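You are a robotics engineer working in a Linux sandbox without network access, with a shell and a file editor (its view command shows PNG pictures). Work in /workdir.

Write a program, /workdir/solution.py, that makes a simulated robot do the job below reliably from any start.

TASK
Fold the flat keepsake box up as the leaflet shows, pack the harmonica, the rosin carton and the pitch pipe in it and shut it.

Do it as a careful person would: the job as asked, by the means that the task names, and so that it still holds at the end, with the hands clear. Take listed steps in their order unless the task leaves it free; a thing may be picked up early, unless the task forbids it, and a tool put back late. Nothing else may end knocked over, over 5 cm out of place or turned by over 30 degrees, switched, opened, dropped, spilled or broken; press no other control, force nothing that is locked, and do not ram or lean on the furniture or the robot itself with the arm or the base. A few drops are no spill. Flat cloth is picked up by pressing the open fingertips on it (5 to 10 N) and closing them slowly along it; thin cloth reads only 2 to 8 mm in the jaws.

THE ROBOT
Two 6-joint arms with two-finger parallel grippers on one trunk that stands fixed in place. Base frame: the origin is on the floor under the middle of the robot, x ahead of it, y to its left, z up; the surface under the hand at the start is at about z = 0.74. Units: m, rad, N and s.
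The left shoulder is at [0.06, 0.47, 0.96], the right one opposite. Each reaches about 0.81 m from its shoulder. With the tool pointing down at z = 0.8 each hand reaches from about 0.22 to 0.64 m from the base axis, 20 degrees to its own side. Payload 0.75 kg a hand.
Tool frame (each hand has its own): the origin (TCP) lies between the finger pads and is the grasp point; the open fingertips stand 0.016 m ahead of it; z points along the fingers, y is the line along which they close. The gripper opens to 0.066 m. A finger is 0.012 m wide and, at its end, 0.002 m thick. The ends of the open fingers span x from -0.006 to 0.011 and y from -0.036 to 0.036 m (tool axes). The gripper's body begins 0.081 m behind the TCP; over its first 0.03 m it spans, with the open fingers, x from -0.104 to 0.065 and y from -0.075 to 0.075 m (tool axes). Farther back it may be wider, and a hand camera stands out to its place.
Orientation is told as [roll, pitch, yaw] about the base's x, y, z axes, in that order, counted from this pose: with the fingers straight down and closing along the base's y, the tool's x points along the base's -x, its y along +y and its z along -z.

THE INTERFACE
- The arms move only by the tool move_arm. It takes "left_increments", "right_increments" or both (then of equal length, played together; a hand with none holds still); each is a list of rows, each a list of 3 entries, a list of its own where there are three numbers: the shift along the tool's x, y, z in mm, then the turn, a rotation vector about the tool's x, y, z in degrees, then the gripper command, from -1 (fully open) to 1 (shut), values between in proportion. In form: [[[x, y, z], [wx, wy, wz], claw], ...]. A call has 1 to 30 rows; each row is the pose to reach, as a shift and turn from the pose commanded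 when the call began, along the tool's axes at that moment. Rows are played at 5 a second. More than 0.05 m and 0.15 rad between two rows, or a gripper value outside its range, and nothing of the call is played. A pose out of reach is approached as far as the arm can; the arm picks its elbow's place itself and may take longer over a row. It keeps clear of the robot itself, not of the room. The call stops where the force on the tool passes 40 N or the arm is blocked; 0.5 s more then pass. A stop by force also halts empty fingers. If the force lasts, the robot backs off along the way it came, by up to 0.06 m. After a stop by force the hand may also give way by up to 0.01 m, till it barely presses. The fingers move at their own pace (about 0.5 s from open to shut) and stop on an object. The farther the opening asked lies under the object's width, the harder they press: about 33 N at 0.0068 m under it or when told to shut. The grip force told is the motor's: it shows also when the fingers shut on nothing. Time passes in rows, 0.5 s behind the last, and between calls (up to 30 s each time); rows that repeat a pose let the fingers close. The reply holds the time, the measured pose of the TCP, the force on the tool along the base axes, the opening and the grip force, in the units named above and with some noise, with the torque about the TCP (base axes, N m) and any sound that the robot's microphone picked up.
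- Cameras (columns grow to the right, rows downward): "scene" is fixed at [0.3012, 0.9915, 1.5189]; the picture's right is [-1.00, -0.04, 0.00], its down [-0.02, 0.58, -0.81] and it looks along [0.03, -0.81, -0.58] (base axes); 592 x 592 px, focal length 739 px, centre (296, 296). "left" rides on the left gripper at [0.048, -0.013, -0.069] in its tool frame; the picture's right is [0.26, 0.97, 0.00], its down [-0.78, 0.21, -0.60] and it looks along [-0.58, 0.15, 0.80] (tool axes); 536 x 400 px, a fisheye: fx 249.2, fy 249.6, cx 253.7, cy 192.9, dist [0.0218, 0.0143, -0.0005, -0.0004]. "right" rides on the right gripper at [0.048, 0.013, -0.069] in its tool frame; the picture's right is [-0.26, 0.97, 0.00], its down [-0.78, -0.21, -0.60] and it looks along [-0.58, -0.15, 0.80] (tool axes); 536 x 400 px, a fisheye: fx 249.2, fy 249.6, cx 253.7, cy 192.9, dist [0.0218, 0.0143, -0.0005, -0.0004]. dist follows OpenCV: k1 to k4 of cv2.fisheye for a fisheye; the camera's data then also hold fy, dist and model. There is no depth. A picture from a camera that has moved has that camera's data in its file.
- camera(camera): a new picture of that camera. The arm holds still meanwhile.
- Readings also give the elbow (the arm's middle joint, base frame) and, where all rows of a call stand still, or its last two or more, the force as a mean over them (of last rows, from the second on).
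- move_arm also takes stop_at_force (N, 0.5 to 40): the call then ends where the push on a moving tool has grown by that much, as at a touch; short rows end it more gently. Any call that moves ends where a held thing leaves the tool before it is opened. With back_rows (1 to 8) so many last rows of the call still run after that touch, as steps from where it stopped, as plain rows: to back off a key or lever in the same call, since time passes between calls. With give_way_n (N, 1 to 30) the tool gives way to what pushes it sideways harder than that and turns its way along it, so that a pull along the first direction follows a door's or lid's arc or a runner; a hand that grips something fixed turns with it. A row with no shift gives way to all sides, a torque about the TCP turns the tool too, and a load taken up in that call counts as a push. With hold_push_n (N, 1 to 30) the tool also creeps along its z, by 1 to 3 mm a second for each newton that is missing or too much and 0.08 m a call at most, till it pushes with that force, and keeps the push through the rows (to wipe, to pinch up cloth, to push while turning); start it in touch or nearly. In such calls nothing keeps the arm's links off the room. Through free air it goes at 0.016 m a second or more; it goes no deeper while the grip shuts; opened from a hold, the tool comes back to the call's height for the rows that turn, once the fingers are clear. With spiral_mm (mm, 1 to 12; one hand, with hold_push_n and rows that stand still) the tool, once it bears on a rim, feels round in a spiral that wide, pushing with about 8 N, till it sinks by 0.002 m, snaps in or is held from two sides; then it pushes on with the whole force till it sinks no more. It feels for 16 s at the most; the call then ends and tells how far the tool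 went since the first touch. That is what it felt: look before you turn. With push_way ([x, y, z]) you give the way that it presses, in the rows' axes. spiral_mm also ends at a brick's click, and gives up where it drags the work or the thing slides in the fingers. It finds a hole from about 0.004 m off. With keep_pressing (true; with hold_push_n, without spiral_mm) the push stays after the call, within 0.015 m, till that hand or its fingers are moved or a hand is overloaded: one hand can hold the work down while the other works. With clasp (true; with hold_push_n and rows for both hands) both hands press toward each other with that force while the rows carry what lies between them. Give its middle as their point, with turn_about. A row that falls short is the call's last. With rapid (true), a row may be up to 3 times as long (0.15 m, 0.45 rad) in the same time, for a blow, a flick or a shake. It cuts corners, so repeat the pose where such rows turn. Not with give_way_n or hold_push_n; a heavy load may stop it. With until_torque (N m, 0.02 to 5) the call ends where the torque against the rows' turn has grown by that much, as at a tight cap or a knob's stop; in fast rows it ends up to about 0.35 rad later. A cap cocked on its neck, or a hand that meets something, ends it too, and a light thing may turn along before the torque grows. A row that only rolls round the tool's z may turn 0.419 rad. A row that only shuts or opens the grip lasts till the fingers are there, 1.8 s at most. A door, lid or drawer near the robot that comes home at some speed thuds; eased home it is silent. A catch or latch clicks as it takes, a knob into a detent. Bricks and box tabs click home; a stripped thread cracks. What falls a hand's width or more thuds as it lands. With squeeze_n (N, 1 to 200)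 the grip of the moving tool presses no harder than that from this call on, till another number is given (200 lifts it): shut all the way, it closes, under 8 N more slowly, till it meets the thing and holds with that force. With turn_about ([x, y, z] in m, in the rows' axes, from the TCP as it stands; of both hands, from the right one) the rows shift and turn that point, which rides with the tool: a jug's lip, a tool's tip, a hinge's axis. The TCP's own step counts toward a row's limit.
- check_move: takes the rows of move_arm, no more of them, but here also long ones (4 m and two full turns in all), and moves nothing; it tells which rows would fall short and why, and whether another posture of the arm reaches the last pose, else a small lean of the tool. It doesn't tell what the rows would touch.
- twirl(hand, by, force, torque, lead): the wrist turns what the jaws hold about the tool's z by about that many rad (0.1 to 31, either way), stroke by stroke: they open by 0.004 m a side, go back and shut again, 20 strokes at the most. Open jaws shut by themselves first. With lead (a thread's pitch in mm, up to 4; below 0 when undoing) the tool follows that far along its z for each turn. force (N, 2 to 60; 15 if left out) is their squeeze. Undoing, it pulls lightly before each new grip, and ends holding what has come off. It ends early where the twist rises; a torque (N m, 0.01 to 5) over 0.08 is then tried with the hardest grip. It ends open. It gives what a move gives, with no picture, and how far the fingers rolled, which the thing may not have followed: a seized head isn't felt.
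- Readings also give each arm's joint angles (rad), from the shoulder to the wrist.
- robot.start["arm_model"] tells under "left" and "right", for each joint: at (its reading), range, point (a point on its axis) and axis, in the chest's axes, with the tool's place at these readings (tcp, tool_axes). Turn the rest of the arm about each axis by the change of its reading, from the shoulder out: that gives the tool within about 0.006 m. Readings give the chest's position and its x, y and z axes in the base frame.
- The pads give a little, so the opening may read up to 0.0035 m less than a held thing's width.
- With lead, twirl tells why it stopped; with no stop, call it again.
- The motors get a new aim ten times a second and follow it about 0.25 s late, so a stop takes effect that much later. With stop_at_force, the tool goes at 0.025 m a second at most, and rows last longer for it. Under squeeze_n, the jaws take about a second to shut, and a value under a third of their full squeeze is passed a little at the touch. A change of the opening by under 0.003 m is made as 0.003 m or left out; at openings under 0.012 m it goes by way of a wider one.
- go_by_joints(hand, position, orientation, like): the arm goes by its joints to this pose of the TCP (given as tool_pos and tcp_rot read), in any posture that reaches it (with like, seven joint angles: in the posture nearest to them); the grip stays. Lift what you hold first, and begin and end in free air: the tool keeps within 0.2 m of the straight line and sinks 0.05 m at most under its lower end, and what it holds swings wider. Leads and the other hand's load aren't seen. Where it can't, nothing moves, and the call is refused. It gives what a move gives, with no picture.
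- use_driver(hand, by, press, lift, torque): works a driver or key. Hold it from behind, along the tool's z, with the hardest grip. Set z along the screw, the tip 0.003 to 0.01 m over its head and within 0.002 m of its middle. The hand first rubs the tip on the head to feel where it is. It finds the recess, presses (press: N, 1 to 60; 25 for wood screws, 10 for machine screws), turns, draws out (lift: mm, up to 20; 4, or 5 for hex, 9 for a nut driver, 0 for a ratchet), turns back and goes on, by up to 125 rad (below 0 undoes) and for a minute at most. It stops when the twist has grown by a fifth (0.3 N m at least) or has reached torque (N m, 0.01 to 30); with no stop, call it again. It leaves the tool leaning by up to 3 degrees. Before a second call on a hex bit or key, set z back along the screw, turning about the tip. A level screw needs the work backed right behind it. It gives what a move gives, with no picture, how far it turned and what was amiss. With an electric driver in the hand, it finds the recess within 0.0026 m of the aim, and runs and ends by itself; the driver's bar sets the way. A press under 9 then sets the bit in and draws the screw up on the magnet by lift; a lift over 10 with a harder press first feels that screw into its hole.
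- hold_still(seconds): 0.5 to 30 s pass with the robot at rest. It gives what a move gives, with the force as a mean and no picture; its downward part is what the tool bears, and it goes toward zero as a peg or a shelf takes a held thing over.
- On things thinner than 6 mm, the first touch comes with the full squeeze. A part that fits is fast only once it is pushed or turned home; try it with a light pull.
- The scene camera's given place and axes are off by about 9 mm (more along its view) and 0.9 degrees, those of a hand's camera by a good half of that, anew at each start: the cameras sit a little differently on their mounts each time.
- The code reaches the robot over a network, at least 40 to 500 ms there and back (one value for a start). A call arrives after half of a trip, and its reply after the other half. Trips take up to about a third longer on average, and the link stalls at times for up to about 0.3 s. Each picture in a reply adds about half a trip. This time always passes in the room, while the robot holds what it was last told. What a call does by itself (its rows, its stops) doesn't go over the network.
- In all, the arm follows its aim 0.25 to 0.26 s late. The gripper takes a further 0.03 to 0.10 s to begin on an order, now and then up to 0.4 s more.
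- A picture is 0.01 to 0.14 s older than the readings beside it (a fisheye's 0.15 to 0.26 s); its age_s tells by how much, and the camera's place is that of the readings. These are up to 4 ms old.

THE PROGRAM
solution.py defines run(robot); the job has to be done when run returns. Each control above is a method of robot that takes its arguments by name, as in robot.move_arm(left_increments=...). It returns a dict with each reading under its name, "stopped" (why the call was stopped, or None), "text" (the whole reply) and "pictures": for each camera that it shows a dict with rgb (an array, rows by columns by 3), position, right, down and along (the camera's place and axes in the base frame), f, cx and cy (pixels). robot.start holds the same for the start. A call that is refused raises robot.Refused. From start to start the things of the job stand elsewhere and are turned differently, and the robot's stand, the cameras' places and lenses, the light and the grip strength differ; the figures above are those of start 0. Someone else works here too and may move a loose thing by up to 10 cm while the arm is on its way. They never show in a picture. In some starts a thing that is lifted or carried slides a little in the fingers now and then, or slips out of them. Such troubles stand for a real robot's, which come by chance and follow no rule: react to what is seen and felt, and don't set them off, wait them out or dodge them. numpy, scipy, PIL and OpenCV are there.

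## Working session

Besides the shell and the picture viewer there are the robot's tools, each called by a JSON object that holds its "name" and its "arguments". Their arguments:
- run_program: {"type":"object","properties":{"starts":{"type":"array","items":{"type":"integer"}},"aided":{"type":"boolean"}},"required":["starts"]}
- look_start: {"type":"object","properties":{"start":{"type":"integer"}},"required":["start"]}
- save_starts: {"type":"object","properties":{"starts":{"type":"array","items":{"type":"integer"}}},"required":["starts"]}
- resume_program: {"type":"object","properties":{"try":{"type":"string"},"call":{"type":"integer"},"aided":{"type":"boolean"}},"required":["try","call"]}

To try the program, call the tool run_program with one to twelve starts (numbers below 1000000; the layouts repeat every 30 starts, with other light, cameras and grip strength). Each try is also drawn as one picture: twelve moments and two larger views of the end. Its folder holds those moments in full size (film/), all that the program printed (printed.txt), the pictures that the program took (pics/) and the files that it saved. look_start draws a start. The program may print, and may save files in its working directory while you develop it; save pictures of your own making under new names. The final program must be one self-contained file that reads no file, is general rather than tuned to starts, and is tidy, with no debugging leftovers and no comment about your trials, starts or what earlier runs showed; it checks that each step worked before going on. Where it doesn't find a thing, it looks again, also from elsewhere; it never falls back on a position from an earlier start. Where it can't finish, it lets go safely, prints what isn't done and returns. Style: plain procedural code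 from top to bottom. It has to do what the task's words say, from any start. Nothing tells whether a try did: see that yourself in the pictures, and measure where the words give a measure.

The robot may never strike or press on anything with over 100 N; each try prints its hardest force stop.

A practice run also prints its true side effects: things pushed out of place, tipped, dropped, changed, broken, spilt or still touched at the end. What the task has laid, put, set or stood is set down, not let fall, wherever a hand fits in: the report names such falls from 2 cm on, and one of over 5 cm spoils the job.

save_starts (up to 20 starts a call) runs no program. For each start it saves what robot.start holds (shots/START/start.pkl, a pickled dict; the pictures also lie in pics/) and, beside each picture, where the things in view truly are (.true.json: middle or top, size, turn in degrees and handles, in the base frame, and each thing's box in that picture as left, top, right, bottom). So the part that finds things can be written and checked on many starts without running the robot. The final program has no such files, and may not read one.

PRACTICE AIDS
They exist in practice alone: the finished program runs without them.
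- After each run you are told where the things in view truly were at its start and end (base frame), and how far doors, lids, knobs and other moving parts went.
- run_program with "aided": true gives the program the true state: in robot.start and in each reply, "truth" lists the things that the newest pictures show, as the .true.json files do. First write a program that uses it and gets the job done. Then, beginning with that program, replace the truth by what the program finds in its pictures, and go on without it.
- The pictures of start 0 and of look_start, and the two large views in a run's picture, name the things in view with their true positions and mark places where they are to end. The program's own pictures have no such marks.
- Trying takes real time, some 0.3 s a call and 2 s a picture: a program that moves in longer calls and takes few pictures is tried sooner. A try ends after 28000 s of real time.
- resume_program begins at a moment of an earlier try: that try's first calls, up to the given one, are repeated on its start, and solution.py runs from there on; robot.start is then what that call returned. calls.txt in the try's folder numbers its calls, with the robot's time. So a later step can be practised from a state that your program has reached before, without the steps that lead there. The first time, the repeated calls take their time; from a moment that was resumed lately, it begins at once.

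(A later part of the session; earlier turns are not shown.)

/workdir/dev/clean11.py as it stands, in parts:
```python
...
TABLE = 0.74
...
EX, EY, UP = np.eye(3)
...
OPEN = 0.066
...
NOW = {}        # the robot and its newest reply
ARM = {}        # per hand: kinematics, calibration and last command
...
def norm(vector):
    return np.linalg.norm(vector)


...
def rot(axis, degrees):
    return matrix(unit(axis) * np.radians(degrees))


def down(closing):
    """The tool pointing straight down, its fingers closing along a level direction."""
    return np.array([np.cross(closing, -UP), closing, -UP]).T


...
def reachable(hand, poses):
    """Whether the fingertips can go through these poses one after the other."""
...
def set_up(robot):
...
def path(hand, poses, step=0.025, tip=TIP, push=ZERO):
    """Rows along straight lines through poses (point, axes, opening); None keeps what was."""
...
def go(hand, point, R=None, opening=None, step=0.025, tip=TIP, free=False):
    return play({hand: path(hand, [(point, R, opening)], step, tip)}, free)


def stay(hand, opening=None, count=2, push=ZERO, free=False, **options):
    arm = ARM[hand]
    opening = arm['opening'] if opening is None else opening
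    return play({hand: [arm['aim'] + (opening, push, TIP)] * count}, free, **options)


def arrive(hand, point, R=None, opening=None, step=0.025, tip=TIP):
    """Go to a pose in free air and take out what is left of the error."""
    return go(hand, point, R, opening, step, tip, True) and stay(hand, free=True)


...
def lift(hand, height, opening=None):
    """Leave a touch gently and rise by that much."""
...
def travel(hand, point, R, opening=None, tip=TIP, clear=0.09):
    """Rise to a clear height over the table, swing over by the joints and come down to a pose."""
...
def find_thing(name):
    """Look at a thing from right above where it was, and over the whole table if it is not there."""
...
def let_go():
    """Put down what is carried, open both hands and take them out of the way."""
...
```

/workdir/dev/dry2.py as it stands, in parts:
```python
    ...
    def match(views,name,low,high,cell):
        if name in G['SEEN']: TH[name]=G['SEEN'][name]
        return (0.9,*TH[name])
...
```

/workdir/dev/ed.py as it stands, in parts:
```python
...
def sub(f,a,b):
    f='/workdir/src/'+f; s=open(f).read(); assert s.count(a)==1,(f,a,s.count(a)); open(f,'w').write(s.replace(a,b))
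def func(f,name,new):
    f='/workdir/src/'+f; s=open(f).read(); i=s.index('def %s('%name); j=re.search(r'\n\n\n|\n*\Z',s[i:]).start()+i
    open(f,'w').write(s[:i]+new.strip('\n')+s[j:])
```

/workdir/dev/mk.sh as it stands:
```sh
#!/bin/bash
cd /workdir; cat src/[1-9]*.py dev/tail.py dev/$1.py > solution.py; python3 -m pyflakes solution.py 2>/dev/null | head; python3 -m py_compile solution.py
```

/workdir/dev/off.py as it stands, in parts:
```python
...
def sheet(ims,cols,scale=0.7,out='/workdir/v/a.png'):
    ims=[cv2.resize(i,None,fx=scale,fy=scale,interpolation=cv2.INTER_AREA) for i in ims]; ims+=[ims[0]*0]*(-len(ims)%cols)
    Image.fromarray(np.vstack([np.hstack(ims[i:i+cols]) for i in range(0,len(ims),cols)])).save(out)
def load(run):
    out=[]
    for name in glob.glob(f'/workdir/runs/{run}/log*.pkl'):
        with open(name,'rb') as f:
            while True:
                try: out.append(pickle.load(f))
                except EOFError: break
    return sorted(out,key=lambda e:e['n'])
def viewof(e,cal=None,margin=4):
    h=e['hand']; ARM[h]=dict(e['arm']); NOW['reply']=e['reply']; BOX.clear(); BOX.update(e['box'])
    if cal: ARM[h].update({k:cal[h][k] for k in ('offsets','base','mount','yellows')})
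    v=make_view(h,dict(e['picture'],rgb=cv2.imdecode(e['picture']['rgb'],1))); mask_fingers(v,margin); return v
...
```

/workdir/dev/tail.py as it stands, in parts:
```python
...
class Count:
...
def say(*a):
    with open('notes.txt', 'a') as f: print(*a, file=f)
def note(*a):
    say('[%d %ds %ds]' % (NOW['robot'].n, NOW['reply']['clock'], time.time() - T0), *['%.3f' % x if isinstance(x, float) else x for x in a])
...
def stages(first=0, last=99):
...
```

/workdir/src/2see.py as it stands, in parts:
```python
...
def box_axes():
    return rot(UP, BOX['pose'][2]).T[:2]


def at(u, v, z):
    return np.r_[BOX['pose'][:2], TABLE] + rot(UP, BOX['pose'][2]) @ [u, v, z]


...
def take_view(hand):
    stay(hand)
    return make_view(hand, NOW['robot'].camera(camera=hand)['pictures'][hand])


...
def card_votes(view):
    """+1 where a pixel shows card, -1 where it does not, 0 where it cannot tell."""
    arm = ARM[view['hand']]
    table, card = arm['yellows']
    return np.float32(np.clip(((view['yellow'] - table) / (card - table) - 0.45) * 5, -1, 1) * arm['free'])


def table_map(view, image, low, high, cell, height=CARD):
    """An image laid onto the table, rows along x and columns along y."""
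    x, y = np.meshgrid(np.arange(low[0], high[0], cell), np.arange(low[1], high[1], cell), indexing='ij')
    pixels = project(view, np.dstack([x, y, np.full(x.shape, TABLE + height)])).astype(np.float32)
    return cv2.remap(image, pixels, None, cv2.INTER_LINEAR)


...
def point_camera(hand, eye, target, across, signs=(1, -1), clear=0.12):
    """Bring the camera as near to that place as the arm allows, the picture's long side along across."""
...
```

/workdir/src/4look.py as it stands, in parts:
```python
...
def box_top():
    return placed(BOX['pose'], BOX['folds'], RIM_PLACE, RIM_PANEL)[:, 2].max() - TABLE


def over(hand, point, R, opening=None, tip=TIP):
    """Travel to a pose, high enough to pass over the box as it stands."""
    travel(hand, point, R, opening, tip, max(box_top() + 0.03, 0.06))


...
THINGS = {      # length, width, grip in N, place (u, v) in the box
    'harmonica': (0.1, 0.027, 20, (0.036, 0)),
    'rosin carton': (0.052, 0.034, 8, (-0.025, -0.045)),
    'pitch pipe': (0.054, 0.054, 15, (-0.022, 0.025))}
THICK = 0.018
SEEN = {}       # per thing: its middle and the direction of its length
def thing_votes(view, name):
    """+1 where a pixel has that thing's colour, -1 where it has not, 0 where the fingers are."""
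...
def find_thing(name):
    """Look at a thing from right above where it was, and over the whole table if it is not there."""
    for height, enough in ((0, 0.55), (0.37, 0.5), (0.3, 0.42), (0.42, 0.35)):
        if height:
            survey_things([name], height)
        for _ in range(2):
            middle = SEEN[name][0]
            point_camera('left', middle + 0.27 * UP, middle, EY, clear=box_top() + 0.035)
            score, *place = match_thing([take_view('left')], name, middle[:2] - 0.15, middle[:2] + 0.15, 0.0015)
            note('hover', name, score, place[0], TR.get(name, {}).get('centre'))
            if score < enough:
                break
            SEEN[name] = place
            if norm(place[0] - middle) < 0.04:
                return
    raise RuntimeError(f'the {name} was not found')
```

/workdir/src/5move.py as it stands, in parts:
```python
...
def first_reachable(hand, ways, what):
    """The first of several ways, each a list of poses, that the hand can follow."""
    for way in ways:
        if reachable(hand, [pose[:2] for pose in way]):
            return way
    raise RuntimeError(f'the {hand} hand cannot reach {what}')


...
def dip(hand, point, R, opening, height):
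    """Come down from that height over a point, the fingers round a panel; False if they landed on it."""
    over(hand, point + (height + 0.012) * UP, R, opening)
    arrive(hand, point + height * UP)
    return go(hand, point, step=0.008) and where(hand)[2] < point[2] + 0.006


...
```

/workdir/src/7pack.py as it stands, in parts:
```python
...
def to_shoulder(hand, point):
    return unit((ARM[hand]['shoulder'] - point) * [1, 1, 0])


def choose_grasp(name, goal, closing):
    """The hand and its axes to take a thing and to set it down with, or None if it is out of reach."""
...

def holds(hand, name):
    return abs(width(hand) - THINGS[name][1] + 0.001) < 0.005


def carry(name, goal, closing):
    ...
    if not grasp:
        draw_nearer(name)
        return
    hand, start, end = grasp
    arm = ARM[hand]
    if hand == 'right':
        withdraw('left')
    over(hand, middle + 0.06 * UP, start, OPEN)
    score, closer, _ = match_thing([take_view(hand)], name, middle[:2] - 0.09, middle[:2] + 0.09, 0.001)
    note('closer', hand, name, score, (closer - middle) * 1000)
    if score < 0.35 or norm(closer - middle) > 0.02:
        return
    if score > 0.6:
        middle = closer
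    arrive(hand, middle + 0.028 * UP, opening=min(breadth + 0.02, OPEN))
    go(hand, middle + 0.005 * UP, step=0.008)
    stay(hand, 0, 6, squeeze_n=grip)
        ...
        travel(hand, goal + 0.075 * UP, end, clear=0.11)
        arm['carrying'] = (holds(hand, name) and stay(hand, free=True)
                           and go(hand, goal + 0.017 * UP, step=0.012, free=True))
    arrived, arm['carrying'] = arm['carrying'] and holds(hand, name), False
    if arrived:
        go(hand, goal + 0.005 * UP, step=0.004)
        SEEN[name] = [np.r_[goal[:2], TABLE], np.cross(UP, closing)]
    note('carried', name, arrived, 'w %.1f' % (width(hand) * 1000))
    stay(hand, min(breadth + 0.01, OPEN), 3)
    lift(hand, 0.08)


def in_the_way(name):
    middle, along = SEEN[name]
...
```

```bash
cd /workdir && cat dev/slips.py | head -30; for r in 075_start51 078_start56 078_start58 081_start32 081_start76 083_start116 083_start119 087_start180; do echo == $r; grep -B3 -A8 "carried.*False" runs/$r/notes.txt | grep -v "guesses\|look 0" | cut -c1-210; done
```

```text
import sys,re,collections,glob
for run in sys.argv[1:]:
    C=collections.defaultdict(lambda:[0,0,0,0]); 
    for f in glob.glob('/workdir/runs/%s_*/notes.txt'%run):
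        last=None
        for l in open(f):
            m=re.search(r'stroke (\w+ ?\w*?) rest (\d+) behind (\d+) lean (-?\d+) w (\d+) reached (-?\d+)/(\d+) (SLIP)? ?(OVER)? ?true (\S+)',l)
            if m:
                r=int(m.group(2)); cat=0 if r<3 else 3 if r<20 else 20 if r<33 else 33
                c=C[m.group(1),cat]; c[0]+=1; c[1]+=bool(m.group(8)); c[2]+=bool(m.group(9)); last=(c,r)
            elif last and '] look' in l:
                g=re.search(r'(?:farS|nearS|flap|innerW|nearWg|farWg)=(-?\d+)~',l)
                if g and int(g.group(1))>=last[1]+5: last[0][3]+=1
                last=None
    print(run,'n/slip/over/gain:',' | '.join('%s %d: %s'%(k[0],k[1],'/'.join(map(str,C[k]))) for k in sorted(C)))
== 075_start51
[1184 2114s 3507s] hover harmonica 0.82486916 [0.532 0.069 0.74 ] [0.524, 0.074, 0.749]
[1188 2126s 3525s] closer harmonica 0.4960861 [-2.  2.  0.]
[1192 2133s 3533s] grip harmonica w 0.0
[1192 2133s 3533s] carried harmonica False w 0.0
[1198 2150s 3555s] hover harmonica 0.85514736 [0.567 0.144 0.74 ] [0.56, 0.147, 0.749]
[1201 2154s 3560s] hover harmonica 0.80226403 [0.567 0.144 0.74 ] [0.56, 0.147, 0.749]
[1211 2176s 3589s] hover harmonica 0.78482544 [0.568 0.141 0.74 ] [0.56, 0.147, 0.749]
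[1215 2189s 3600s] closer harmonica 0.56943285 [-2.  3.  0.]
[1219 2195s 3608s] grip harmonica w 26.5
[1223 2202s 3618s] carried harmonica True w 26.5
== 078_start56
[1183 2073s 4025s] closer pitch pipe 0.7643914 [-0.  1.  0.]
[1187 2080s 4033s] grip pitch pipe w 52.8
   ODD 1188 ['stopped in row 5 (left hand): the held thing left the tool; the commanded pose is now the measured one'] [[1.2, -0.8, 1.5], [-0.7, -0.2, -0.4]] carry>travel
[1188 2082s 4038s] carried pitch pipe False w 17.8
[1193 2090s 4050s] hover pitch pipe 0.8288481 [0.378 0.262 0.74 ] [0.377, 0.262, 0.748]
[1202 2108s 4074s] hover pitch pipe 0.80189466 [0.378 0.262 0.74 ] [0.377, 0.262, 0.748]
[1205 2115s 4085s] closer pitch pipe 0.7626564 [0. 0. 0.]
[1209 2121s 4092s] grip pitch pipe w 53.0
[1213 2129s 4112s] carried pitch pipe True w 53.0
[1218 2139s 4123s] hover pitch pipe 0.8133276 [ 0.338 -0.016  0.74 ] [0.338, -0.016, 0.751]
== 078_start58
[1626 2973s 5594s] closer harmonica 0.73158705 [0. 1. 0.]
[1630 2980s 5603s] grip harmonica w 26.5
   ODD 1631 ['stopped in row 6 (left hand): the held thing left the tool; the commanded pose is now the measured one'] [[-2.4, 0.4, -0.4], [0.2, -0.5, -0.8]] carry>travel
[1631 2983s 5607s] carried harmonica False w 0.0
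[1636 2991s 5618s] hover harmonica 0.85881186 [0.43  0.284 0.74 ] [0.437, 0.284, 0.749]
[1645 3011s 5644s] hover harmonica 0.80355924 [0.43  0.283 0.74 ] [0.437, 0.284, 0.749]
[1649 3023s 5660s] closer harmonica 0.7641795 [0. 1. 0.]
[1653 3030s 5669s] grip harmonica w 26.5
[1657 3038s 5687s] carried harmonica True w 26.5
[1663 3055s 5709s] hover harmonica 0.83232 [ 0.399 -0.024  0.74 ] [0.406, -0.023, 0.752]
== 081_start32
[1178 2396s 2640s] hover rosin carton 0.88590723 [0.322 0.373 0.74 ] [0.322, 0.37, 0.749]
[1181 2403s 2645s] closer rosin carton 0.8327816 [ 1. -3.  0.]
[1185 2415s 2651s] grip rosin carton w 44.5
[1185 2415s 2651s] carried rosin carton False w 44.5
[1190 2426s 2657s] hover rosin carton 0.8881412 [0.322 0.373 0.74 ] [0.322, 0.37, 0.749]
[1200 2453s 2674s] hover rosin carton 0.88866276 [0.323 0.373 0.74 ] [0.322, 0.37, 0.749]
[1203 2461s 2679s] closer rosin carton 0.8296542 [-1. -3.  0.]
[1207 2469s 2684s] grip rosin carton w 33.4
[1211 2480s 2695s] carried rosin carton True w 33.4
[1216 2490s 2702s] hover rosin carton 0.82617986 [ 0.35  -0.083  0.74 ] [0.34, -0.086, 0.752]
== 081_start76
[1019 1916s 2142s] hover rosin carton 0.88541806 [0.471 0.334 0.74 ] [0.47, 0.33, 0.749]
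[1022 1921s 2146s] closer rosin carton 0.85298544 [-1. -1.  0.]
[1026 1930s 2151s] grip rosin carton w 0.0
[1026 1930s 2151s] carried rosin carton False w 0.0
[1031 1939s 2157s] hover rosin carton 0.8754584 [0.483 0.397 0.74 ] [0.483, 0.393, 0.749]
[1034 1943s 2160s] hover rosin carton 0.8832454 [0.483 0.396 0.74 ] [0.483, 0.393, 0.749]
[1044 1968s 2179s] hover rosin carton 0.8852445 [0.483 0.396 0.74 ] [0.483, 0.393, 0.749]
[1047 1973s 2183s] closer rosin carton 0.8544315 [-1. -1.  0.]
[1051 1980s 2188s] grip rosin carton w 33.1
[1056 1995s 2204s] carried rosin carton True w 33.1
[1062 2012s 2216s] hover rosin carton 0.8624489 [ 0.353 -0.085  0.74 ] [0.351, -0.087, 0.752]
== 083_start116
[1188 2407s 2246s] closer rosin carton 0.8509825 [0. 2. 0.]
[1192 2415s 2252s] grip rosin carton w 33.2
   ODD 1193 ['stopped in row 5 (left hand): the held thing left the tool; the commanded pose is now the measured one'] [[3.5, 0.3, -2.7], [-0.3, 0.3, -0.7]] carry>travel
[1193 2418s 2254s] carried rosin carton False w 11.8
[1198 2428s 2261s] hover rosin carton 0.8838534 [0.317 0.391 0.74 ] [0.316, 0.391, 0.749]
[1204 2444s 2272s] pack rosin carton 0.084 0.418 -0.014
[1208 2456s 2280s] hover rosin carton 0.8884748 [0.317 0.391 0.74 ] [0.316, 0.391, 0.749]
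[1211 2463s 2285s] closer rosin carton 0.8494347 [0. 1. 0.]
[1215 2472s 2290s] grip rosin carton w 33.2
[1219 2483s 2301s] carried rosin carton True w 33.2
[1225 2501s 2313s] hover rosin carton 0.8455423 [ 0.35  -0.084  0.74 ] [0.351, -0.082, 0.752]
== 083_start119
[103 159s 154s] closer rosin carton 0.79006016 [-1. -1.  0.]
[107 167s 160s] grip rosin carton w 33.2
   ODD 108 ['stopped in row 6 (left hand): the held thing left the tool; the commanded pose is now the measured one'] [[0.9, 0.2, 0.1], [0.1, 0.2, -0.1]] carry>travel
[108 169s 163s] carried rosin carton False w 15.8
[114 182s 174s] hover rosin carton 0.86832863 [0.289 0.11  0.74 ] [0.289, 0.108, 0.749]
[118 192s 181s] closer rosin carton 0.79656684 [ 0. -1.  0.]
[122 199s 187s] grip rosin carton w 33.2
[128 223s 217s] carried rosin carton True w 33.2
[134 237s 228s] CHECKPOINT room
[152 265s 262s] drag ['left', 'right'] [(array([ 3.8, -4.2, 11.8]), np.float64(18.24)), (array([ 4.8,  2.4, 16.3]), np.float64(41.059999999999995))]
   ODD 153 ['stopped in row 9 (right hand): the force on the tool passed its limit at 40 N (the readings are from after the stop); the commanded pose is now the measured one'] [[-6.9, 11.0, 3.2], [2.7, 0.5, -0.
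--
[1188 2203s 2041s] closer pitch pipe 0.74625736 [-2.  1.  0.]
[1192 2210s 2045s] grip pitch pipe w 53.0
   ODD 1193 ['stopped in row 6 (left hand): the held thing left the tool; the commanded pose is now the measured one'] [[-1.0, 0.8, -0.5], [0.6, 1.2, 0.3]] carry>travel
[1193 2212s 2046s] carried pitch pipe False w 25.2
[1198 2222s 2052s] hover pitch pipe 0.84133327 [0.413 0.139 0.74 ] [0.412, 0.137, 0.748]
[1204 2234s 2062s] pack pitch pipe 0.096 0.153 -0.033
[1207 2239s 2065s] hover pitch pipe 0.8068614 [0.413 0.139 0.74 ] [0.412, 0.137, 0.748]
[1210 2244s 2069s] closer pitch pipe 0.7069789 [-1.  1.  0.]
[1214 2251s 2073s] grip pitch pipe w 52.9
[1219 2267s 2090s] carried pitch pipe True w 52.9
[1225 2284s 2100s] hover pitch pipe 0.73877174 [ 0.339 -0.02   0.74 ] [0.337, -0.022, 0.751]
== 087_start180
[1033 1863s 1808s] closer left harmonica 0.76803625 [-1. -1.  0.]
[1037 1869s 1813s] grip harmonica w 26.2
   ODD 1038 ['stopped in row 5 (left hand): the held thing left the tool; the commanded pose is now the measured one'] [[1.3, -1.9, -0.6], [1.7, -0.2, 0.0]] carry>travel
[1038 1871s 1814s] carried harmonica False w 0.0
[1049 1893s 1832s] hover harmonica 0.31331417 [0.322 0.244 0.74 ] [0.403, 0.229, 0.754]
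[1064 1919s 1854s] survey harmonica 0.437784 [0.699 0.07  0.74 ]
[1068 1928s 1860s] hover harmonica 0.5421122 [ 0.684 -0.014  0.74 ] [0.403, 0.229, 0.754]
[1071 1932s 1864s] hover harmonica 0.5420771 [ 0.685 -0.011  0.74 ] [0.403, 0.229, 0.754]
[1071 1932s 1864s] pack harmonica 0.315 -0.067 -0.264
Traceback (most recent call last):
  File "solution.py", line 1846, in attempt
```

```bash
cd /workdir && cat dev/tail.py dev/x10.py dev/x2.py dev/x9.py
```

```text
# ================================================================ development only
import pickle, time, sys
np.set_printoptions(suppress=True, precision=3, linewidth=220)
LOG = []; TR = {}; T0 = time.time()
NAMES = {'left': 'far', 'right': 'near'}
def dname(n):
    n = n.replace('flat keepsake box ', '').replace('lid flap', 'flap').replace(' lid wing', ' wing')
    return n.replace('left', 'far').replace('right', 'near')
class Count:
    def __init__(s, robot, n=0): s.r = robot; s.n = n; s.start = robot.start; s.Refused = robot.Refused; s.keep(robot.start)
    def keep(s, r): TR.update({dname(x['name']): x for x in r.get('truth', [])})
    def __getattr__(s, k):
        f = getattr(s.r, k)
        def g(**kw):
            if NOW['reply']['clock'] > NOW.get('until', 1e9): raise TooLong()
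            s.n += 1; old = TR.get('flat keepsake box'); r = f(**kw); s.keep(r); new = TR.get('flat keepsake box')
            if old and new:
                d = (np.array(new['centre']) - old['centre']) * 1000; dy = (new['yaw'] - old['yaw'] + 180) % 360 - 180
                chain = [x.name for x in traceback.extract_stack()[:-1] if x.name not in ('<lambda>', 'send', 'play', 'g', 'attempt', 'stages', 'run', '<module>')][-3:]
                if (norm(d) > 6 or abs(dy) > 4) and not {'shift', 'drag'} & set(chain): say('   MOVE', s.n, np.round(d).astype(int), round(dy), '>'.join(chain))
            odd = [l[:170] for l in r['text'].split('\n') if l and not re.match('clock|left_|right_|chest|stops so|left joints|right joints|stopped: None', l)] if k != 'camera' else []
            if odd: say('   ODD', s.n, odd, [r.get(h + '_ft_force') for h in HANDS], '>'.join([x.name for x in traceback.extract_stack()[:-1] if x.name not in ('<lambda>', 'send', 'play')][-2:]))
            return r
        return g
def say(*a):
    with open('notes.txt', 'a') as f: print(*a, file=f)
def note(*a):
    say('[%d %ds %ds]' % (NOW['robot'].n, NOW['reply']['clock'], time.time() - T0), *['%.3f' % x if isinstance(x, float) else x for x in a])
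def true_state():
    b = TR.get('flat keepsake box')
    return b and (np.r_[b['centre'][:2], (b['yaw']) % 360 - 180], {k: round(v['now']) for k, v in TR.items() if abs(v.get('now', 0)) > 0.5})
_make_view = make_view
def make_view(hand, picture):
    v = _make_view(hand, picture)
    LOG.append(dict(hand=hand, n=NOW['robot'].n, picture=dict(picture, rgb=cv2.imencode('.png', picture['rgb'])[1]), reply={k: x for k, x in NOW['reply'].items() if k != 'pictures'},
                    arm={k: x for k, x in ARM[hand].items() if k != 'free'}, box=pickle.loads(pickle.dumps(BOX)), truth=dict(TR), tag=NOW.get('tag')))
    with open('log_%s.pkl' % NOW.get('tag'), 'ab') as f: pickle.dump(LOG.pop(), f)
    return v
def ck(name):
    pickle.dump((ARM, BOX, {k: v for k, v in NOW.items() if k != 'robot'}, TR, NOW['robot'].n), open('ck_%s.pkl' % name, 'wb')); note('CHECKPOINT', name)
def resume(robot, run, name):
    a, b, c, t, n = pickle.load(open('/workdir/runs/%s/ck_%s.pkl' % (run, name), 'rb')); ARM.update(a); BOX.update(b); NOW.update(c); TR.update(t); NOW['robot'] = Count(robot, n)
def lidst():
    t = true_state()
    return '' if not t else ' '.join('%s=%d' % (k, t[1].get(k, 0)) for k in ('back wall', 'lid', 'flap', 'far wing', 'near wing')) + ' %s' % t[0]
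def noted(fit, doubts):
    t = true_state(); short = lambda k: k.replace(' wall', 'W').replace(' wing', 'Wg').replace(' side', 'S').replace(' front ear', 'FE').replace(' back ear', 'BE').replace('wall ', '')
    names = [k for k in fit['doubts'] if k in (doubts or {}) or (t and abs(t[1].get(k, 0) - fit['folds'][k]) > 4)]
    note('look %.2f' % fit['share'], fit['pose'], *([(fit['pose'] - t[0]) * [1000, 1000, 1]] if t else []), ' '.join('%s=%.0f~%.1f' % (short(k), fit['folds'][k], fit['doubts'][k]) + ('/%d' % t[1].get(k, 0) if t else '') for k in names))
def frontst():
    t = true_state()
    return '' if not t else '%s %s' % ([t[1].get(k, 0) for k in ('front wall', 'wall top', 'inner wall')], t[0])
import traceback
TRIES, ROUNDS, SKIP = 7, 4, [False] * 99
LIMIT = dict(all=2000)
STAGES = list(zip('calibrate room far near ears front flap nwing fwing stand pack shut'.split(), STEPS))
class TooLong(BaseException): pass
def stages(first=0, last=99):
    for name, step in STAGES[first:last]:
        NOW['tag'] = name; NOW['until'] = NOW['reply']['clock'] + LIMIT.get(name, LIMIT.get('all', 1e9))
        try:
            if not attempt(*step): print('GAVE UP', name); return
        except (Exception, TooLong) as e:
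            say(traceback.format_exc()); print('FAILED', name, repr(e)[:150]); return
        NOW['seen'] = dict(SEEN); ck(name)
    for h in HANDS: park(h)
    print('DONE', lidst())
def snap(tag, cam='scene'):
    cv2.imwrite('s_%s.png' % tag, NOW['robot'].camera(camera=cam)['pictures'][cam]['rgb'][..., ::-1])
def inbox(h): return np.round(rot(UP, -BOX['pose'][2]) @ (where(h) - at(0, 0, 0)) * 1000, 1)
def resume_any(robot, runs, ckname):
    x = robot.start['clock']
    name = min(runs, key=lambda r: abs(pickle.load(open('/workdir/runs/%s/ck_%s.pkl' % (r, ckname), 'rb'))[2]['reply']['clock'] - x))
    resume(robot, name, ckname); SEEN.update(NOW['seen']); NOW['clicked'] = False
def run(robot):
    resume_any(robot, ['083_start126'], 'stand'); stages(10)
def run(robot):
    robot = Count(robot); set_up(robot); stages()
def run(robot):
    robot = Count(robot); set_up(robot)
    kind = int(robot.start['left_tool_pos'][0] * 1e4) % 5
    stages(0, 11) if kind < 2 else stages()
    if kind < 2 and NOW['tag'] == 'pack':
        say('SABOTAGE', kind); NOW['until'] = 1e9
        for name, u0, v, u1 in ([('rosin carton', 0.006, -0.045, -0.056), ('pitch pipe', 0.013, 0.025, -0.036)], [('harmonica', 0.008, -0.008, 0.063)])[kind]:
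            U = box_axes()[0]; R = rot(U, -22) @ down(U)
            over('left', at(u0, v, 0.04), R, 0); stay('left', free=True); go('left', at(u0, v, 0.01), step=0.008); go('left', at(u1, v, 0.01), step=0.006); go('left', at((u0 + u1) / 2, v, 0.015)); lift('left', 0.06)
            find_thing(name); look_at_lid('left', 'raised'); note('gap', name, gap_to_side(name))
        NOW['sabotage'] = 0.1; stages(11)
```

```bash
cd /workdir && cat > dev/q181.py <<'E'
exec(open('/workdir/dev/off.py').read())
L={e['n']:e for e in load('087_start180') if e['tag']=='pack'}
ims=[]
for n in (1049,1052,1058):
    e=L[n]; v=viewof(e); m=np.array([0.4,0.23])
    red, green, blue = np.moveaxis(np.log(v['rgb'] + 8), 2, 0)
    bare = table_map(v, card_votes(v), (0.25, -0.1), (0.55, 0.35), 0.005) < -0.9
    T=[tint - np.median(table_map(v, tint, (0.25, -0.1), (0.55, 0.35), 0.005)[bare]) for tint in (red - green, green - blue, green)]
    tm=lambda im: table_map(v,np.float32(im),m-0.1,m+0.1,0.0007,0.027)
    g=lambda a,s: np.dstack([np.clip(128+a*s,0,255).astype(np.uint8)]*3)
    ims+=[np.clip(tm(v['rgb'])*1.5,0,255).astype(np.uint8),g(tm(T[0]),400),g(tm(T[1]),400),g(tm(T[2]),150),g(tm(card_votes(v)),120)]
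sheet(ims,5,1.0)
E
python3 dev/q181.py
```

```text
(no output)
```

View /workdir/v/a.png

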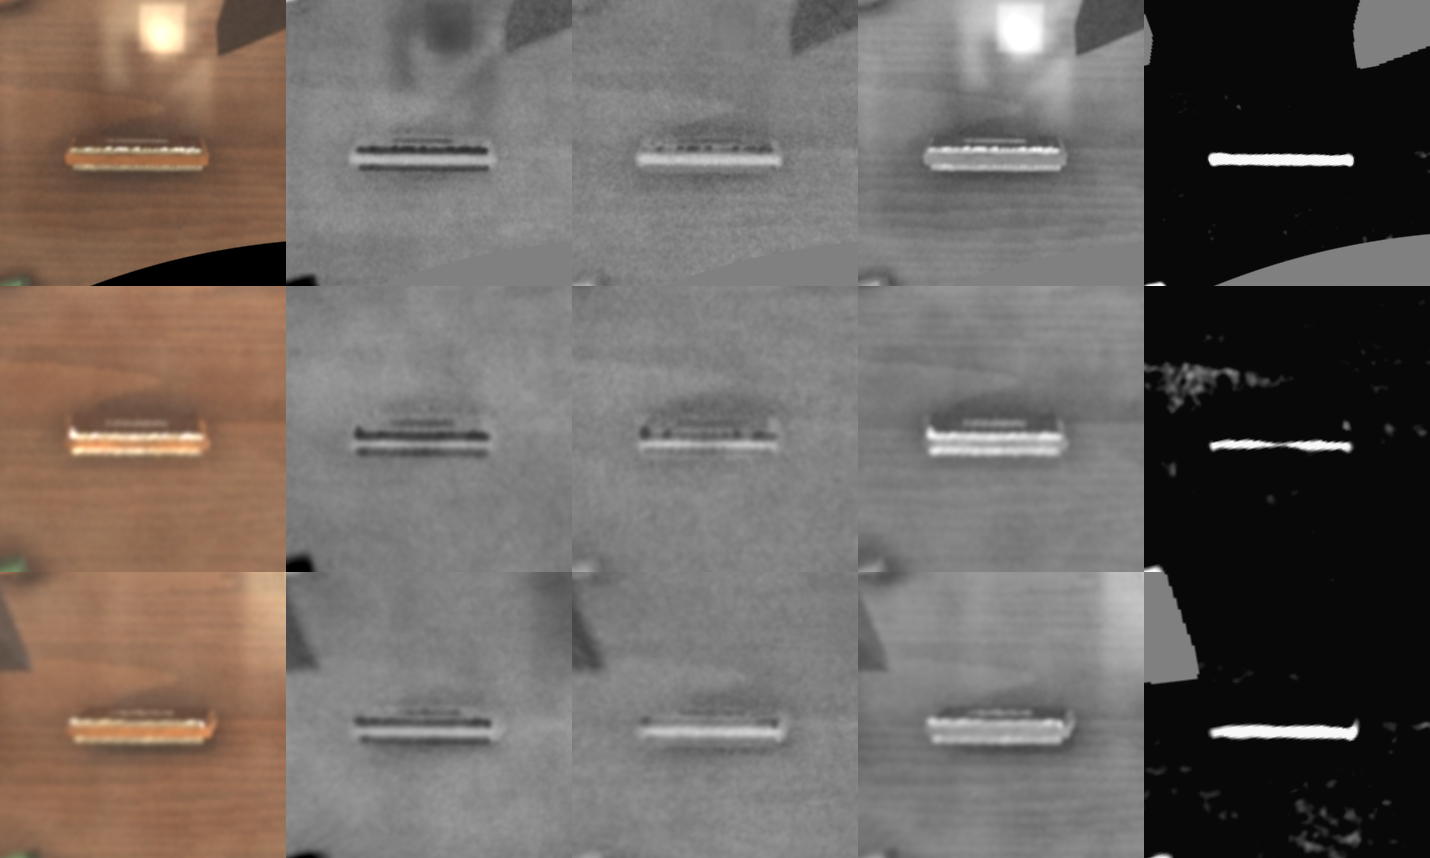

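```bash
cd /workdir && cat dev/ed.py && cat > /tmp/e.py <<'E'
import sys; sys.path.insert(0,'/workdir/dev')
from ed import *
func('4look.py','match_thing','''def match_shape(views, images, length, breadth, height, low, high, cell):
    """How well, where and how turned a shape at that height best matches the votes in that part of the table."""
    votes = sum(table_map(view, image, low, high, cell, height) for view, image in zip(views, images))
    votes /= np.maximum(sum(table_map(view, ARM[view['hand']]['free'], low, high, cell, height) for view in views), 1)
    half = int((length / 2 + 0.02) / cell)
    grid = np.dstack(np.mgrid[-half:half + 1, -half:half + 1]) * cell
    best = (-np.inf, None, None)
    for turn in range(0, 180, 3) if length > breadth else [0]:
        axes = rot(UP, turn)
        outside = (abs(grid @ axes[:2, :2]) - [length / 2, breadth / 2]).max(2)
        if length == breadth:
            outside = np.linalg.norm(grid, axis=2) - length / 2
        core = np.clip(0.2 - outside / 0.004, 0, 1)
        ring = np.clip((0.013 - outside) / 0.004, 0, 1) - core
        scores = cv2.filter2D(votes, -1, np.float32(core / core.sum() - ring / ring.sum()) / 2)
        if scores.max() > best[0]:
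            place = low + np.array(np.unravel_index(scores.argmax(), scores.shape)) * cell
            best = scores.max(), np.r_[place, TABLE], axes[:, 0]
    return best


def match_thing(views, name, low, high, cell):
    height = THICK * (0.7 if name == 'rosin carton' else 1)
    return match_shape(views, [thing_votes(view, name) for view in views], *THINGS[name][:2], height, low, high, cell)


def match_on_edge(view, name, low, high, cell):
    """Match a thing that stands on its long edge; the harmonica then shows its comb, which is as yellow as card."""
    length, breadth = THINGS[name][:2]
    votes, thick = (card_votes(view), THICK / 2) if name == 'harmonica' else (thing_votes(view, name), THICK)
    return match_shape([view], [votes], length, thick, breadth, low, high, cell)


def view_from_above(point):
    point_camera('left', point + 0.27 * UP, point, EY, clear=box_top() + 0.035)
    return take_view('left')
''')
sub('4look.py','''            point_camera('left', middle + 0.27 * UP, middle, EY, clear=box_top() + 0.035)
            score, *place = match_thing([take_view('left')], name, middle[:2] - 0.15, middle[:2] + 0.15, 0.0015)
''','''            score, *place = match_thing([view_from_above(middle)], name, middle[:2] - 0.15, middle[:2] + 0.15, 0.0015)
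''')
sub('7pack.py','''def holds(hand, name):''','''def lay_flat(name):
    """A thing that slipped from the fingers may stand on its long edge; if so, push it over."""
    hand = 'left'
    for _ in range(3):
        middle = SEEN[name][0]
        view, area = view_from_above(middle), (middle[:2] - 0.11, middle[:2] + 0.11, 0.0015)
        score, middle, along = match_on_edge(view, name, *area)
        note('on edge', name, score, middle, match_thing([view], name, *area)[0], TR.get(name))
        if score < max(match_thing([view], name, *area)[0], 0.55):
            return
        across = np.cross(UP, along)
        across *= np.sign(across @ (at(0, 0, 0) - middle))
        sideways = np.cross(UP, to_shoulder(hand, middle))
        start, end = first_reachable(
            hand, [[(middle + distance * across + 0.02 * UP, rot(sideways, lean) @ down(sign * across))
                    for distance in (-0.028, 0.022)] for lean in (0, 15, 30) for sign in (-1, 1)], f'the {name}')
        if dip(hand, *start, 0, 0.02):
            go(hand, *end, step=0.006)
        lift(hand, 0.05)
        SEEN[name] = [middle + 0.02 * across, along]


def holds(hand, name):''')
sub('7pack.py','''    stay(hand, min(breadth + 0.01, OPEN), 3)
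    lift(hand, 0.08)
''','''    stay(hand, min(breadth + 0.01, OPEN), 3)
    lift(hand, 0.08)
    if not arrived:
        lay_flat(name)
''')
E
python3 /tmp/e.py && diff -r src dev/src_bak11 | head -120
cat > dev/q182.py <<'E'
exec(open('/workdir/dev/off.py').read())
import collections
R=collections.defaultdict(list)
for run in sorted(glob.glob('/workdir/runs/08[137]_*')):
    run=os.path.basename(run)
    if not os.path.exists(f'/workdir/runs/{run}/notes.txt'): continue
    H={int(m.group(1)):m.group(2) for l in open(f'/workdir/runs/{run}/notes.txt') for m in [re.match(r'\[(\d+) .*?\] hover ([a-z ]+?) [\d-]',l)] if m}
    for tag in ('room','pack'):
        if not os.path.exists(f'/workdir/runs/{run}/log_{tag}.pkl'): continue
        with open(f'/workdir/runs/{run}/log_{tag}.pkl','rb') as f:
            while True:
                try: e=pickle.load(f)
                except EOFError: break
                if e['n'] not in H or H[e['n']] not in e['truth']: continue
                name=H[e['n']]; v=viewof(e); m=np.array(e['truth'][name]['centre'][:2]); area=(m-0.11,m+0.11,0.0015)
                if norm(v['eye'][:2]-m)>0.12: continue
                a=match_thing([v],name,*area)[0]; b=match_on_edge(v,name,*area)[0]
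                R[name].append((b-a,a,b,run,e['n'],e['truth'][name]['tilt']))
for k,x in R.items():
    x.sort(reverse=True); print(k,len(x),'max edge',max(y[2] for y in x))
    for y in x[:4]: print('   %.2f flat %.2f edge %.2f'%y[:3],*y[3:])
E
time python3 dev/q182.py
```

```text
import re
def sub(f,a,b):
    f='/workdir/src/'+f; s=open(f).read(); assert s.count(a)==1,(f,a,s.count(a)); open(f,'w').write(s.replace(a,b))
def func(f,name,new):
    f='/workdir/src/'+f; s=open(f).read(); i=s.index('def %s('%name); j=re.search(r'\n\n\n|\n*\Z',s[i:]).start()+i
    open(f,'w').write(s[:i]+new.strip('\n')+s[j:])
diff -r src/4look.py dev/src_bak11/4look.py
76,78c76,80
< def match_shape(views, images, length, breadth, height, low, high, cell):
<     """How well, where and how turned a shape at that height best matches the votes in that part of the table."""
<     votes = sum(table_map(view, image, low, high, cell, height) for view, image in zip(views, images))
---
> def match_thing(views, name, low, high, cell):
>     """How well, where and how turned a thing's shape best matches its colour in that part of the table."""
>     length, breadth = THINGS[name][:2]
>     height = THICK * (0.7 if name == 'rosin carton' else 1)
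>     votes = sum(table_map(view, thing_votes(view, name), low, high, cell, height) for view in views)
97,113d98
< def match_thing(views, name, low, high, cell):
<     height = THICK * (0.7 if name == 'rosin carton' else 1)
<     return match_shape(views, [thing_votes(view, name) for view in views], *THINGS[name][:2], height, low, high, cell)
< 
< 
< def match_on_edge(view, name, low, high, cell):
<     """Match a thing that stands on its long edge; the harmonica then shows its comb, which is as yellow as card."""
<     length, breadth = THINGS[name][:2]
<     votes, thick = (card_votes(view), THICK / 2) if name == 'harmonica' else (thing_votes(view, name), THICK)
<     return match_shape([view], [votes], length, thick, breadth, low, high, cell)
< 
< 
< def view_from_above(point):
<     point_camera('left', point + 0.27 * UP, point, EY, clear=box_top() + 0.035)
<     return take_view('left')
< 
< 
134c119,120
<             score, *place = match_thing([view_from_above(middle)], name, middle[:2] - 0.15, middle[:2] + 0.15, 0.0015)
---
>             point_camera('left', middle + 0.27 * UP, middle, EY, clear=box_top() + 0.035)
>             score, *place = match_thing([take_view('left')], name, middle[:2] - 0.15, middle[:2] + 0.15, 0.0015)
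diff -r src/7pack.py dev/src_bak11/7pack.py
70,91d69
< def lay_flat(name):
<     """A thing that slipped from the fingers may stand on its long edge; if so, push it over."""
<     hand = 'left'
<     for _ in range(3):
<         middle = SEEN[name][0]
<         view, area = view_from_above(middle), (middle[:2] - 0.11, middle[:2] + 0.11, 0.0015)
<         score, middle, along = match_on_edge(view, name, *area)
<         note('on edge', name, score, middle, match_thing([view], name, *area)[0], TR.get(name))
<         if score < max(match_thing([view], name, *area)[0], 0.55):
<             return
<         across = np.cross(UP, along)
<         across *= np.sign(across @ (at(0, 0, 0) - middle))
<         sideways = np.cross(UP, to_shoulder(hand, middle))
<         start, end = first_reachable(
<             hand, [[(middle + distance * across + 0.02 * UP, rot(sideways, lean) @ down(sign * across))
<                     for distance in (-0.028, 0.022)] for lean in (0, 15, 30) for sign in (-1, 1)], f'the {name}')
<         if dip(hand, *start, 0, 0.02):
<             go(hand, *end, step=0.006)
<         lift(hand, 0.05)
<         SEEN[name] = [middle + 0.02 * across, along]
< 
< 
130,131d107
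<     if not arrived:
<         lay_flat(name)
rosin carton 96 max edge 0.66661406
   0.01 flat 0.36 edge 0.36 083_start136 1094 0
   -0.00 flat 0.46 edge 0.46 083_start131 1415 0
   -0.01 flat 0.48 edge 0.47 083_start126 1104 0
   -0.02 flat 0.61 edge 0.58 083_start136 1112 0
harmonica 93 max edge 0.84293544
   0.42 flat 0.42 edge 0.84 087_start180 1049 63
   0.20 flat 0.51 edge 0.71 083_start119 1243 0
   0.19 flat 0.52 edge 0.72 083_start118 1323 0
   0.11 flat 0.55 edge 0.66 083_start139 1115 0
pitch pipe 88 max edge 0.50421697
   0.12 flat 0.24 edge 0.36 081_start48 1179 0
   -0.19 flat 0.68 edge 0.49 083_start136 1127 0
   -0.20 flat 0.71 edge 0.50 083_start136 1130 0
   -0.23 flat 0.73 edge 0.49 083_start131 1452 0
real	0m50.434s
user	0m50.048s
sys	0m0.440s
```

```bash
cd /workdir && cat > dev/q183.py <<'E'
exec(open('/workdir/dev/off.py').read())
ims=[]
for run,n,name in (('083_start119',1243,'harmonica'),('083_start118',1323,'harmonica'),('083_start139',1115,'harmonica'),('083_start136',1094,'rosin carton'),('081_start48',1179,'pitch pipe')):
    e=[e for e in load(run) if e['n']==n][0]; v=viewof(e); m=np.array(e['truth'][name]['centre'][:2]); area=(m-0.11,m+0.11,0.0015)
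    b=match_on_edge(v,name,*area); print(run,e['truth'][name],b[1]-np.r_[m,TABLE],v['eye'][:2]-m)
    tm=lambda im: table_map(v,np.float32(im),m-0.11,m+0.11,0.0008,0.02)
    g=lambda a,s: np.dstack([np.clip(128+a*s,0,255).astype(np.uint8)]*3)
    ims.append([np.clip(tm(v['rgb'])*1.3,0,255).astype(np.uint8),g(tm(card_votes(v)),120),g(tm(thing_votes(v,name)),120)])
sheet([i[k] for k in range(3) for i in ims],5,1.0)
E
python3 dev/q183.py
```

```text
083_start119 {'name': 'harmonica', 'centre': [0.437, -0.016, 0.752], 'size': [0.1, 0.027, 0.018], 'yaw': -73.0, 'tilt': 0, 'foot_top_z': [0.743, 0.761]} [0.01 0.04 0.  ] [-0.04  0.01]
083_start118 {'name': 'harmonica', 'centre': [0.447, -0.019, 0.752], 'size': [0.1, 0.027, 0.018], 'yaw': -73.0, 'tilt': 0, 'foot_top_z': [0.743, 0.761]} [-0.    0.04  0.  ] [-0.05  0.01]
083_start139 {'name': 'harmonica', 'centre': [0.435, -0.017, 0.752], 'size': [0.1, 0.027, 0.018], 'yaw': -73.0, 'tilt': 0, 'foot_top_z': [0.743, 0.761]} [0.01 0.03 0.  ] [-0.01  0.02]
083_start136 {'name': 'rosin carton', 'centre': [0.311, -0.106, 0.752], 'size': [0.052, 0.034, 0.018], 'yaw': -63.0, 'tilt': 0, 'foot_top_z': [0.743, 0.761]} [0.01 0.01 0.  ] [0.04 0.07]
081_start48 {'name': 'pitch pipe', 'centre': [0.405, 0.243, 0.748], 'size': [0.054, 0.054, 0.017], 'yaw': -114.0, 'tilt': 0, 'foot_top_z': [0.74, 0.757]} [0.01 0.01 0.  ] [ 0.04 -0.02]
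```

View /workdir/v/a.png

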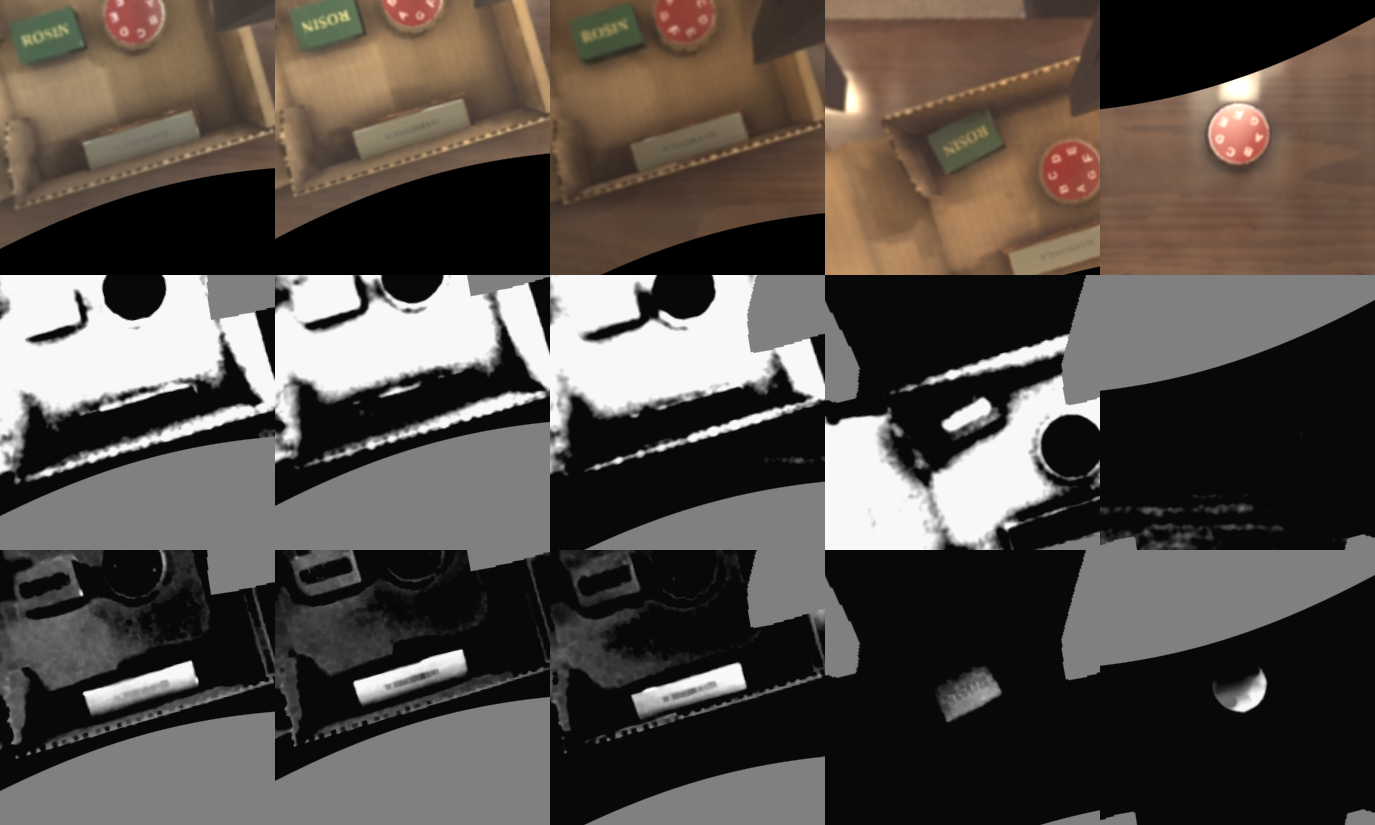

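```bash
cd /workdir && cat > /tmp/e.py <<'E'
import sys; sys.path.insert(0,'/workdir/dev')
from ed import *
sub('7pack.py','''        if score < max(match_thing([view], name, *area)[0], 0.55):
            return
        across = np.cross(UP, along)
        across *= np.sign(across @ (at(0, 0, 0) - middle))
''','''        to_box, across = at(0, 0, 0) - middle, np.cross(UP, along)
        if score < max(match_thing([view], name, *area)[0], 0.55) or abs(box_axes() @ to_box).max() < 0.11:
            return
        across *= np.sign(across @ to_box)
''')
E
python3 /tmp/e.py
cat > dev/x12.py <<'E'
def stand_up(name, rng):
    breadth, grip = THINGS[name][1:3]
    for _ in range(3):
        find_thing(name); middle = SEEN[name][0]
        others = [SEEN[o][0] for o in SEEN if o != name]
        options = []
        for _ in range(400):
            goal = np.array([rng.uniform(0.33, 0.55), rng.uniform(0.18, 0.38), TABLE]); closing = rot(UP, rng.uniform(0, 360)) @ EX
            R = rot(np.cross(UP, closing), 72) @ down(closing)
            if min(norm(goal - o + s * R[:, 2] * [1, 1, 0]) for o in others for s in (0, -0.06, -0.12)) > 0.1 and reachable('left', [(goal + z * UP, R) for z in (0.12, 0.046)]): options.append((goal, R)); break
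        if not options: say('no option'); return
        goal, R = options[0]
        grasp = choose_grasp(name, middle, np.cross(UP, SEEN[name][1]))
        if not grasp or grasp[0] != 'left': say('no grasp'); return
        across = np.cross(UP, SEEN[name][1])
        start = [down(s * across) for s in (1, -1) if reachable('left', [(middle + z * UP, down(s * across)) for z in (0, 0.06)])] or [grasp[1]]
        over('left', middle + 0.06 * UP, start[0], OPEN); arrive('left', middle + 0.028 * UP); go('left', middle + 0.005 * UP, step=0.008); stay('left', 0, 6, squeeze_n=grip)
        if not holds('left', name): stay('left', OPEN, 3); lift('left', 0.08); continue
        ARM['left']['carrying'] = True
        travel('left', goal + 0.08 * UP, R, clear=0.12); go('left', goal + 0.046 * UP, step=0.008); ARM['left']['carrying'] = False
        stay('left', OPEN, 5); lift('left', 0.08)
        SEEN[name] = [goal + 0.01 * R[:, 2] * [1, 1, 0], SEEN[name][1]]
        view_from_above(SEEN[name][0]); note('STOOD', name, TR[name])
        SEEN[name][0] = np.r_[TR[name]['centre'][:2] + rng.uniform(-0.012, 0.012, 2), TABLE]
        if 30 < TR[name]['tilt'] < 150: return
def run(robot):
    robot = Count(robot); set_up(robot); stages(0, 2); NOW['tag'] = 'edge'; NOW['until'] = 1e9
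    rng = np.random.default_rng(int(robot.start['left_tool_pos'][0] * 1e5))
    for name in ('harmonica', 'rosin carton', 'harmonica'):
        try:
            stand_up(name, rng); before = TR[name]['tilt']
            lay_flat(name); find_thing(name); print(name, before, '->', TR[name]['tilt'], np.round((SEEN[name][0] - TR[name]['centre'])[:2] * 1000))
        except Exception as e:
            say(traceback.format_exc()); print(name, 'ERROR', e); let_go()
E
dev/mk.sh x12
```

```text
(no output)
```

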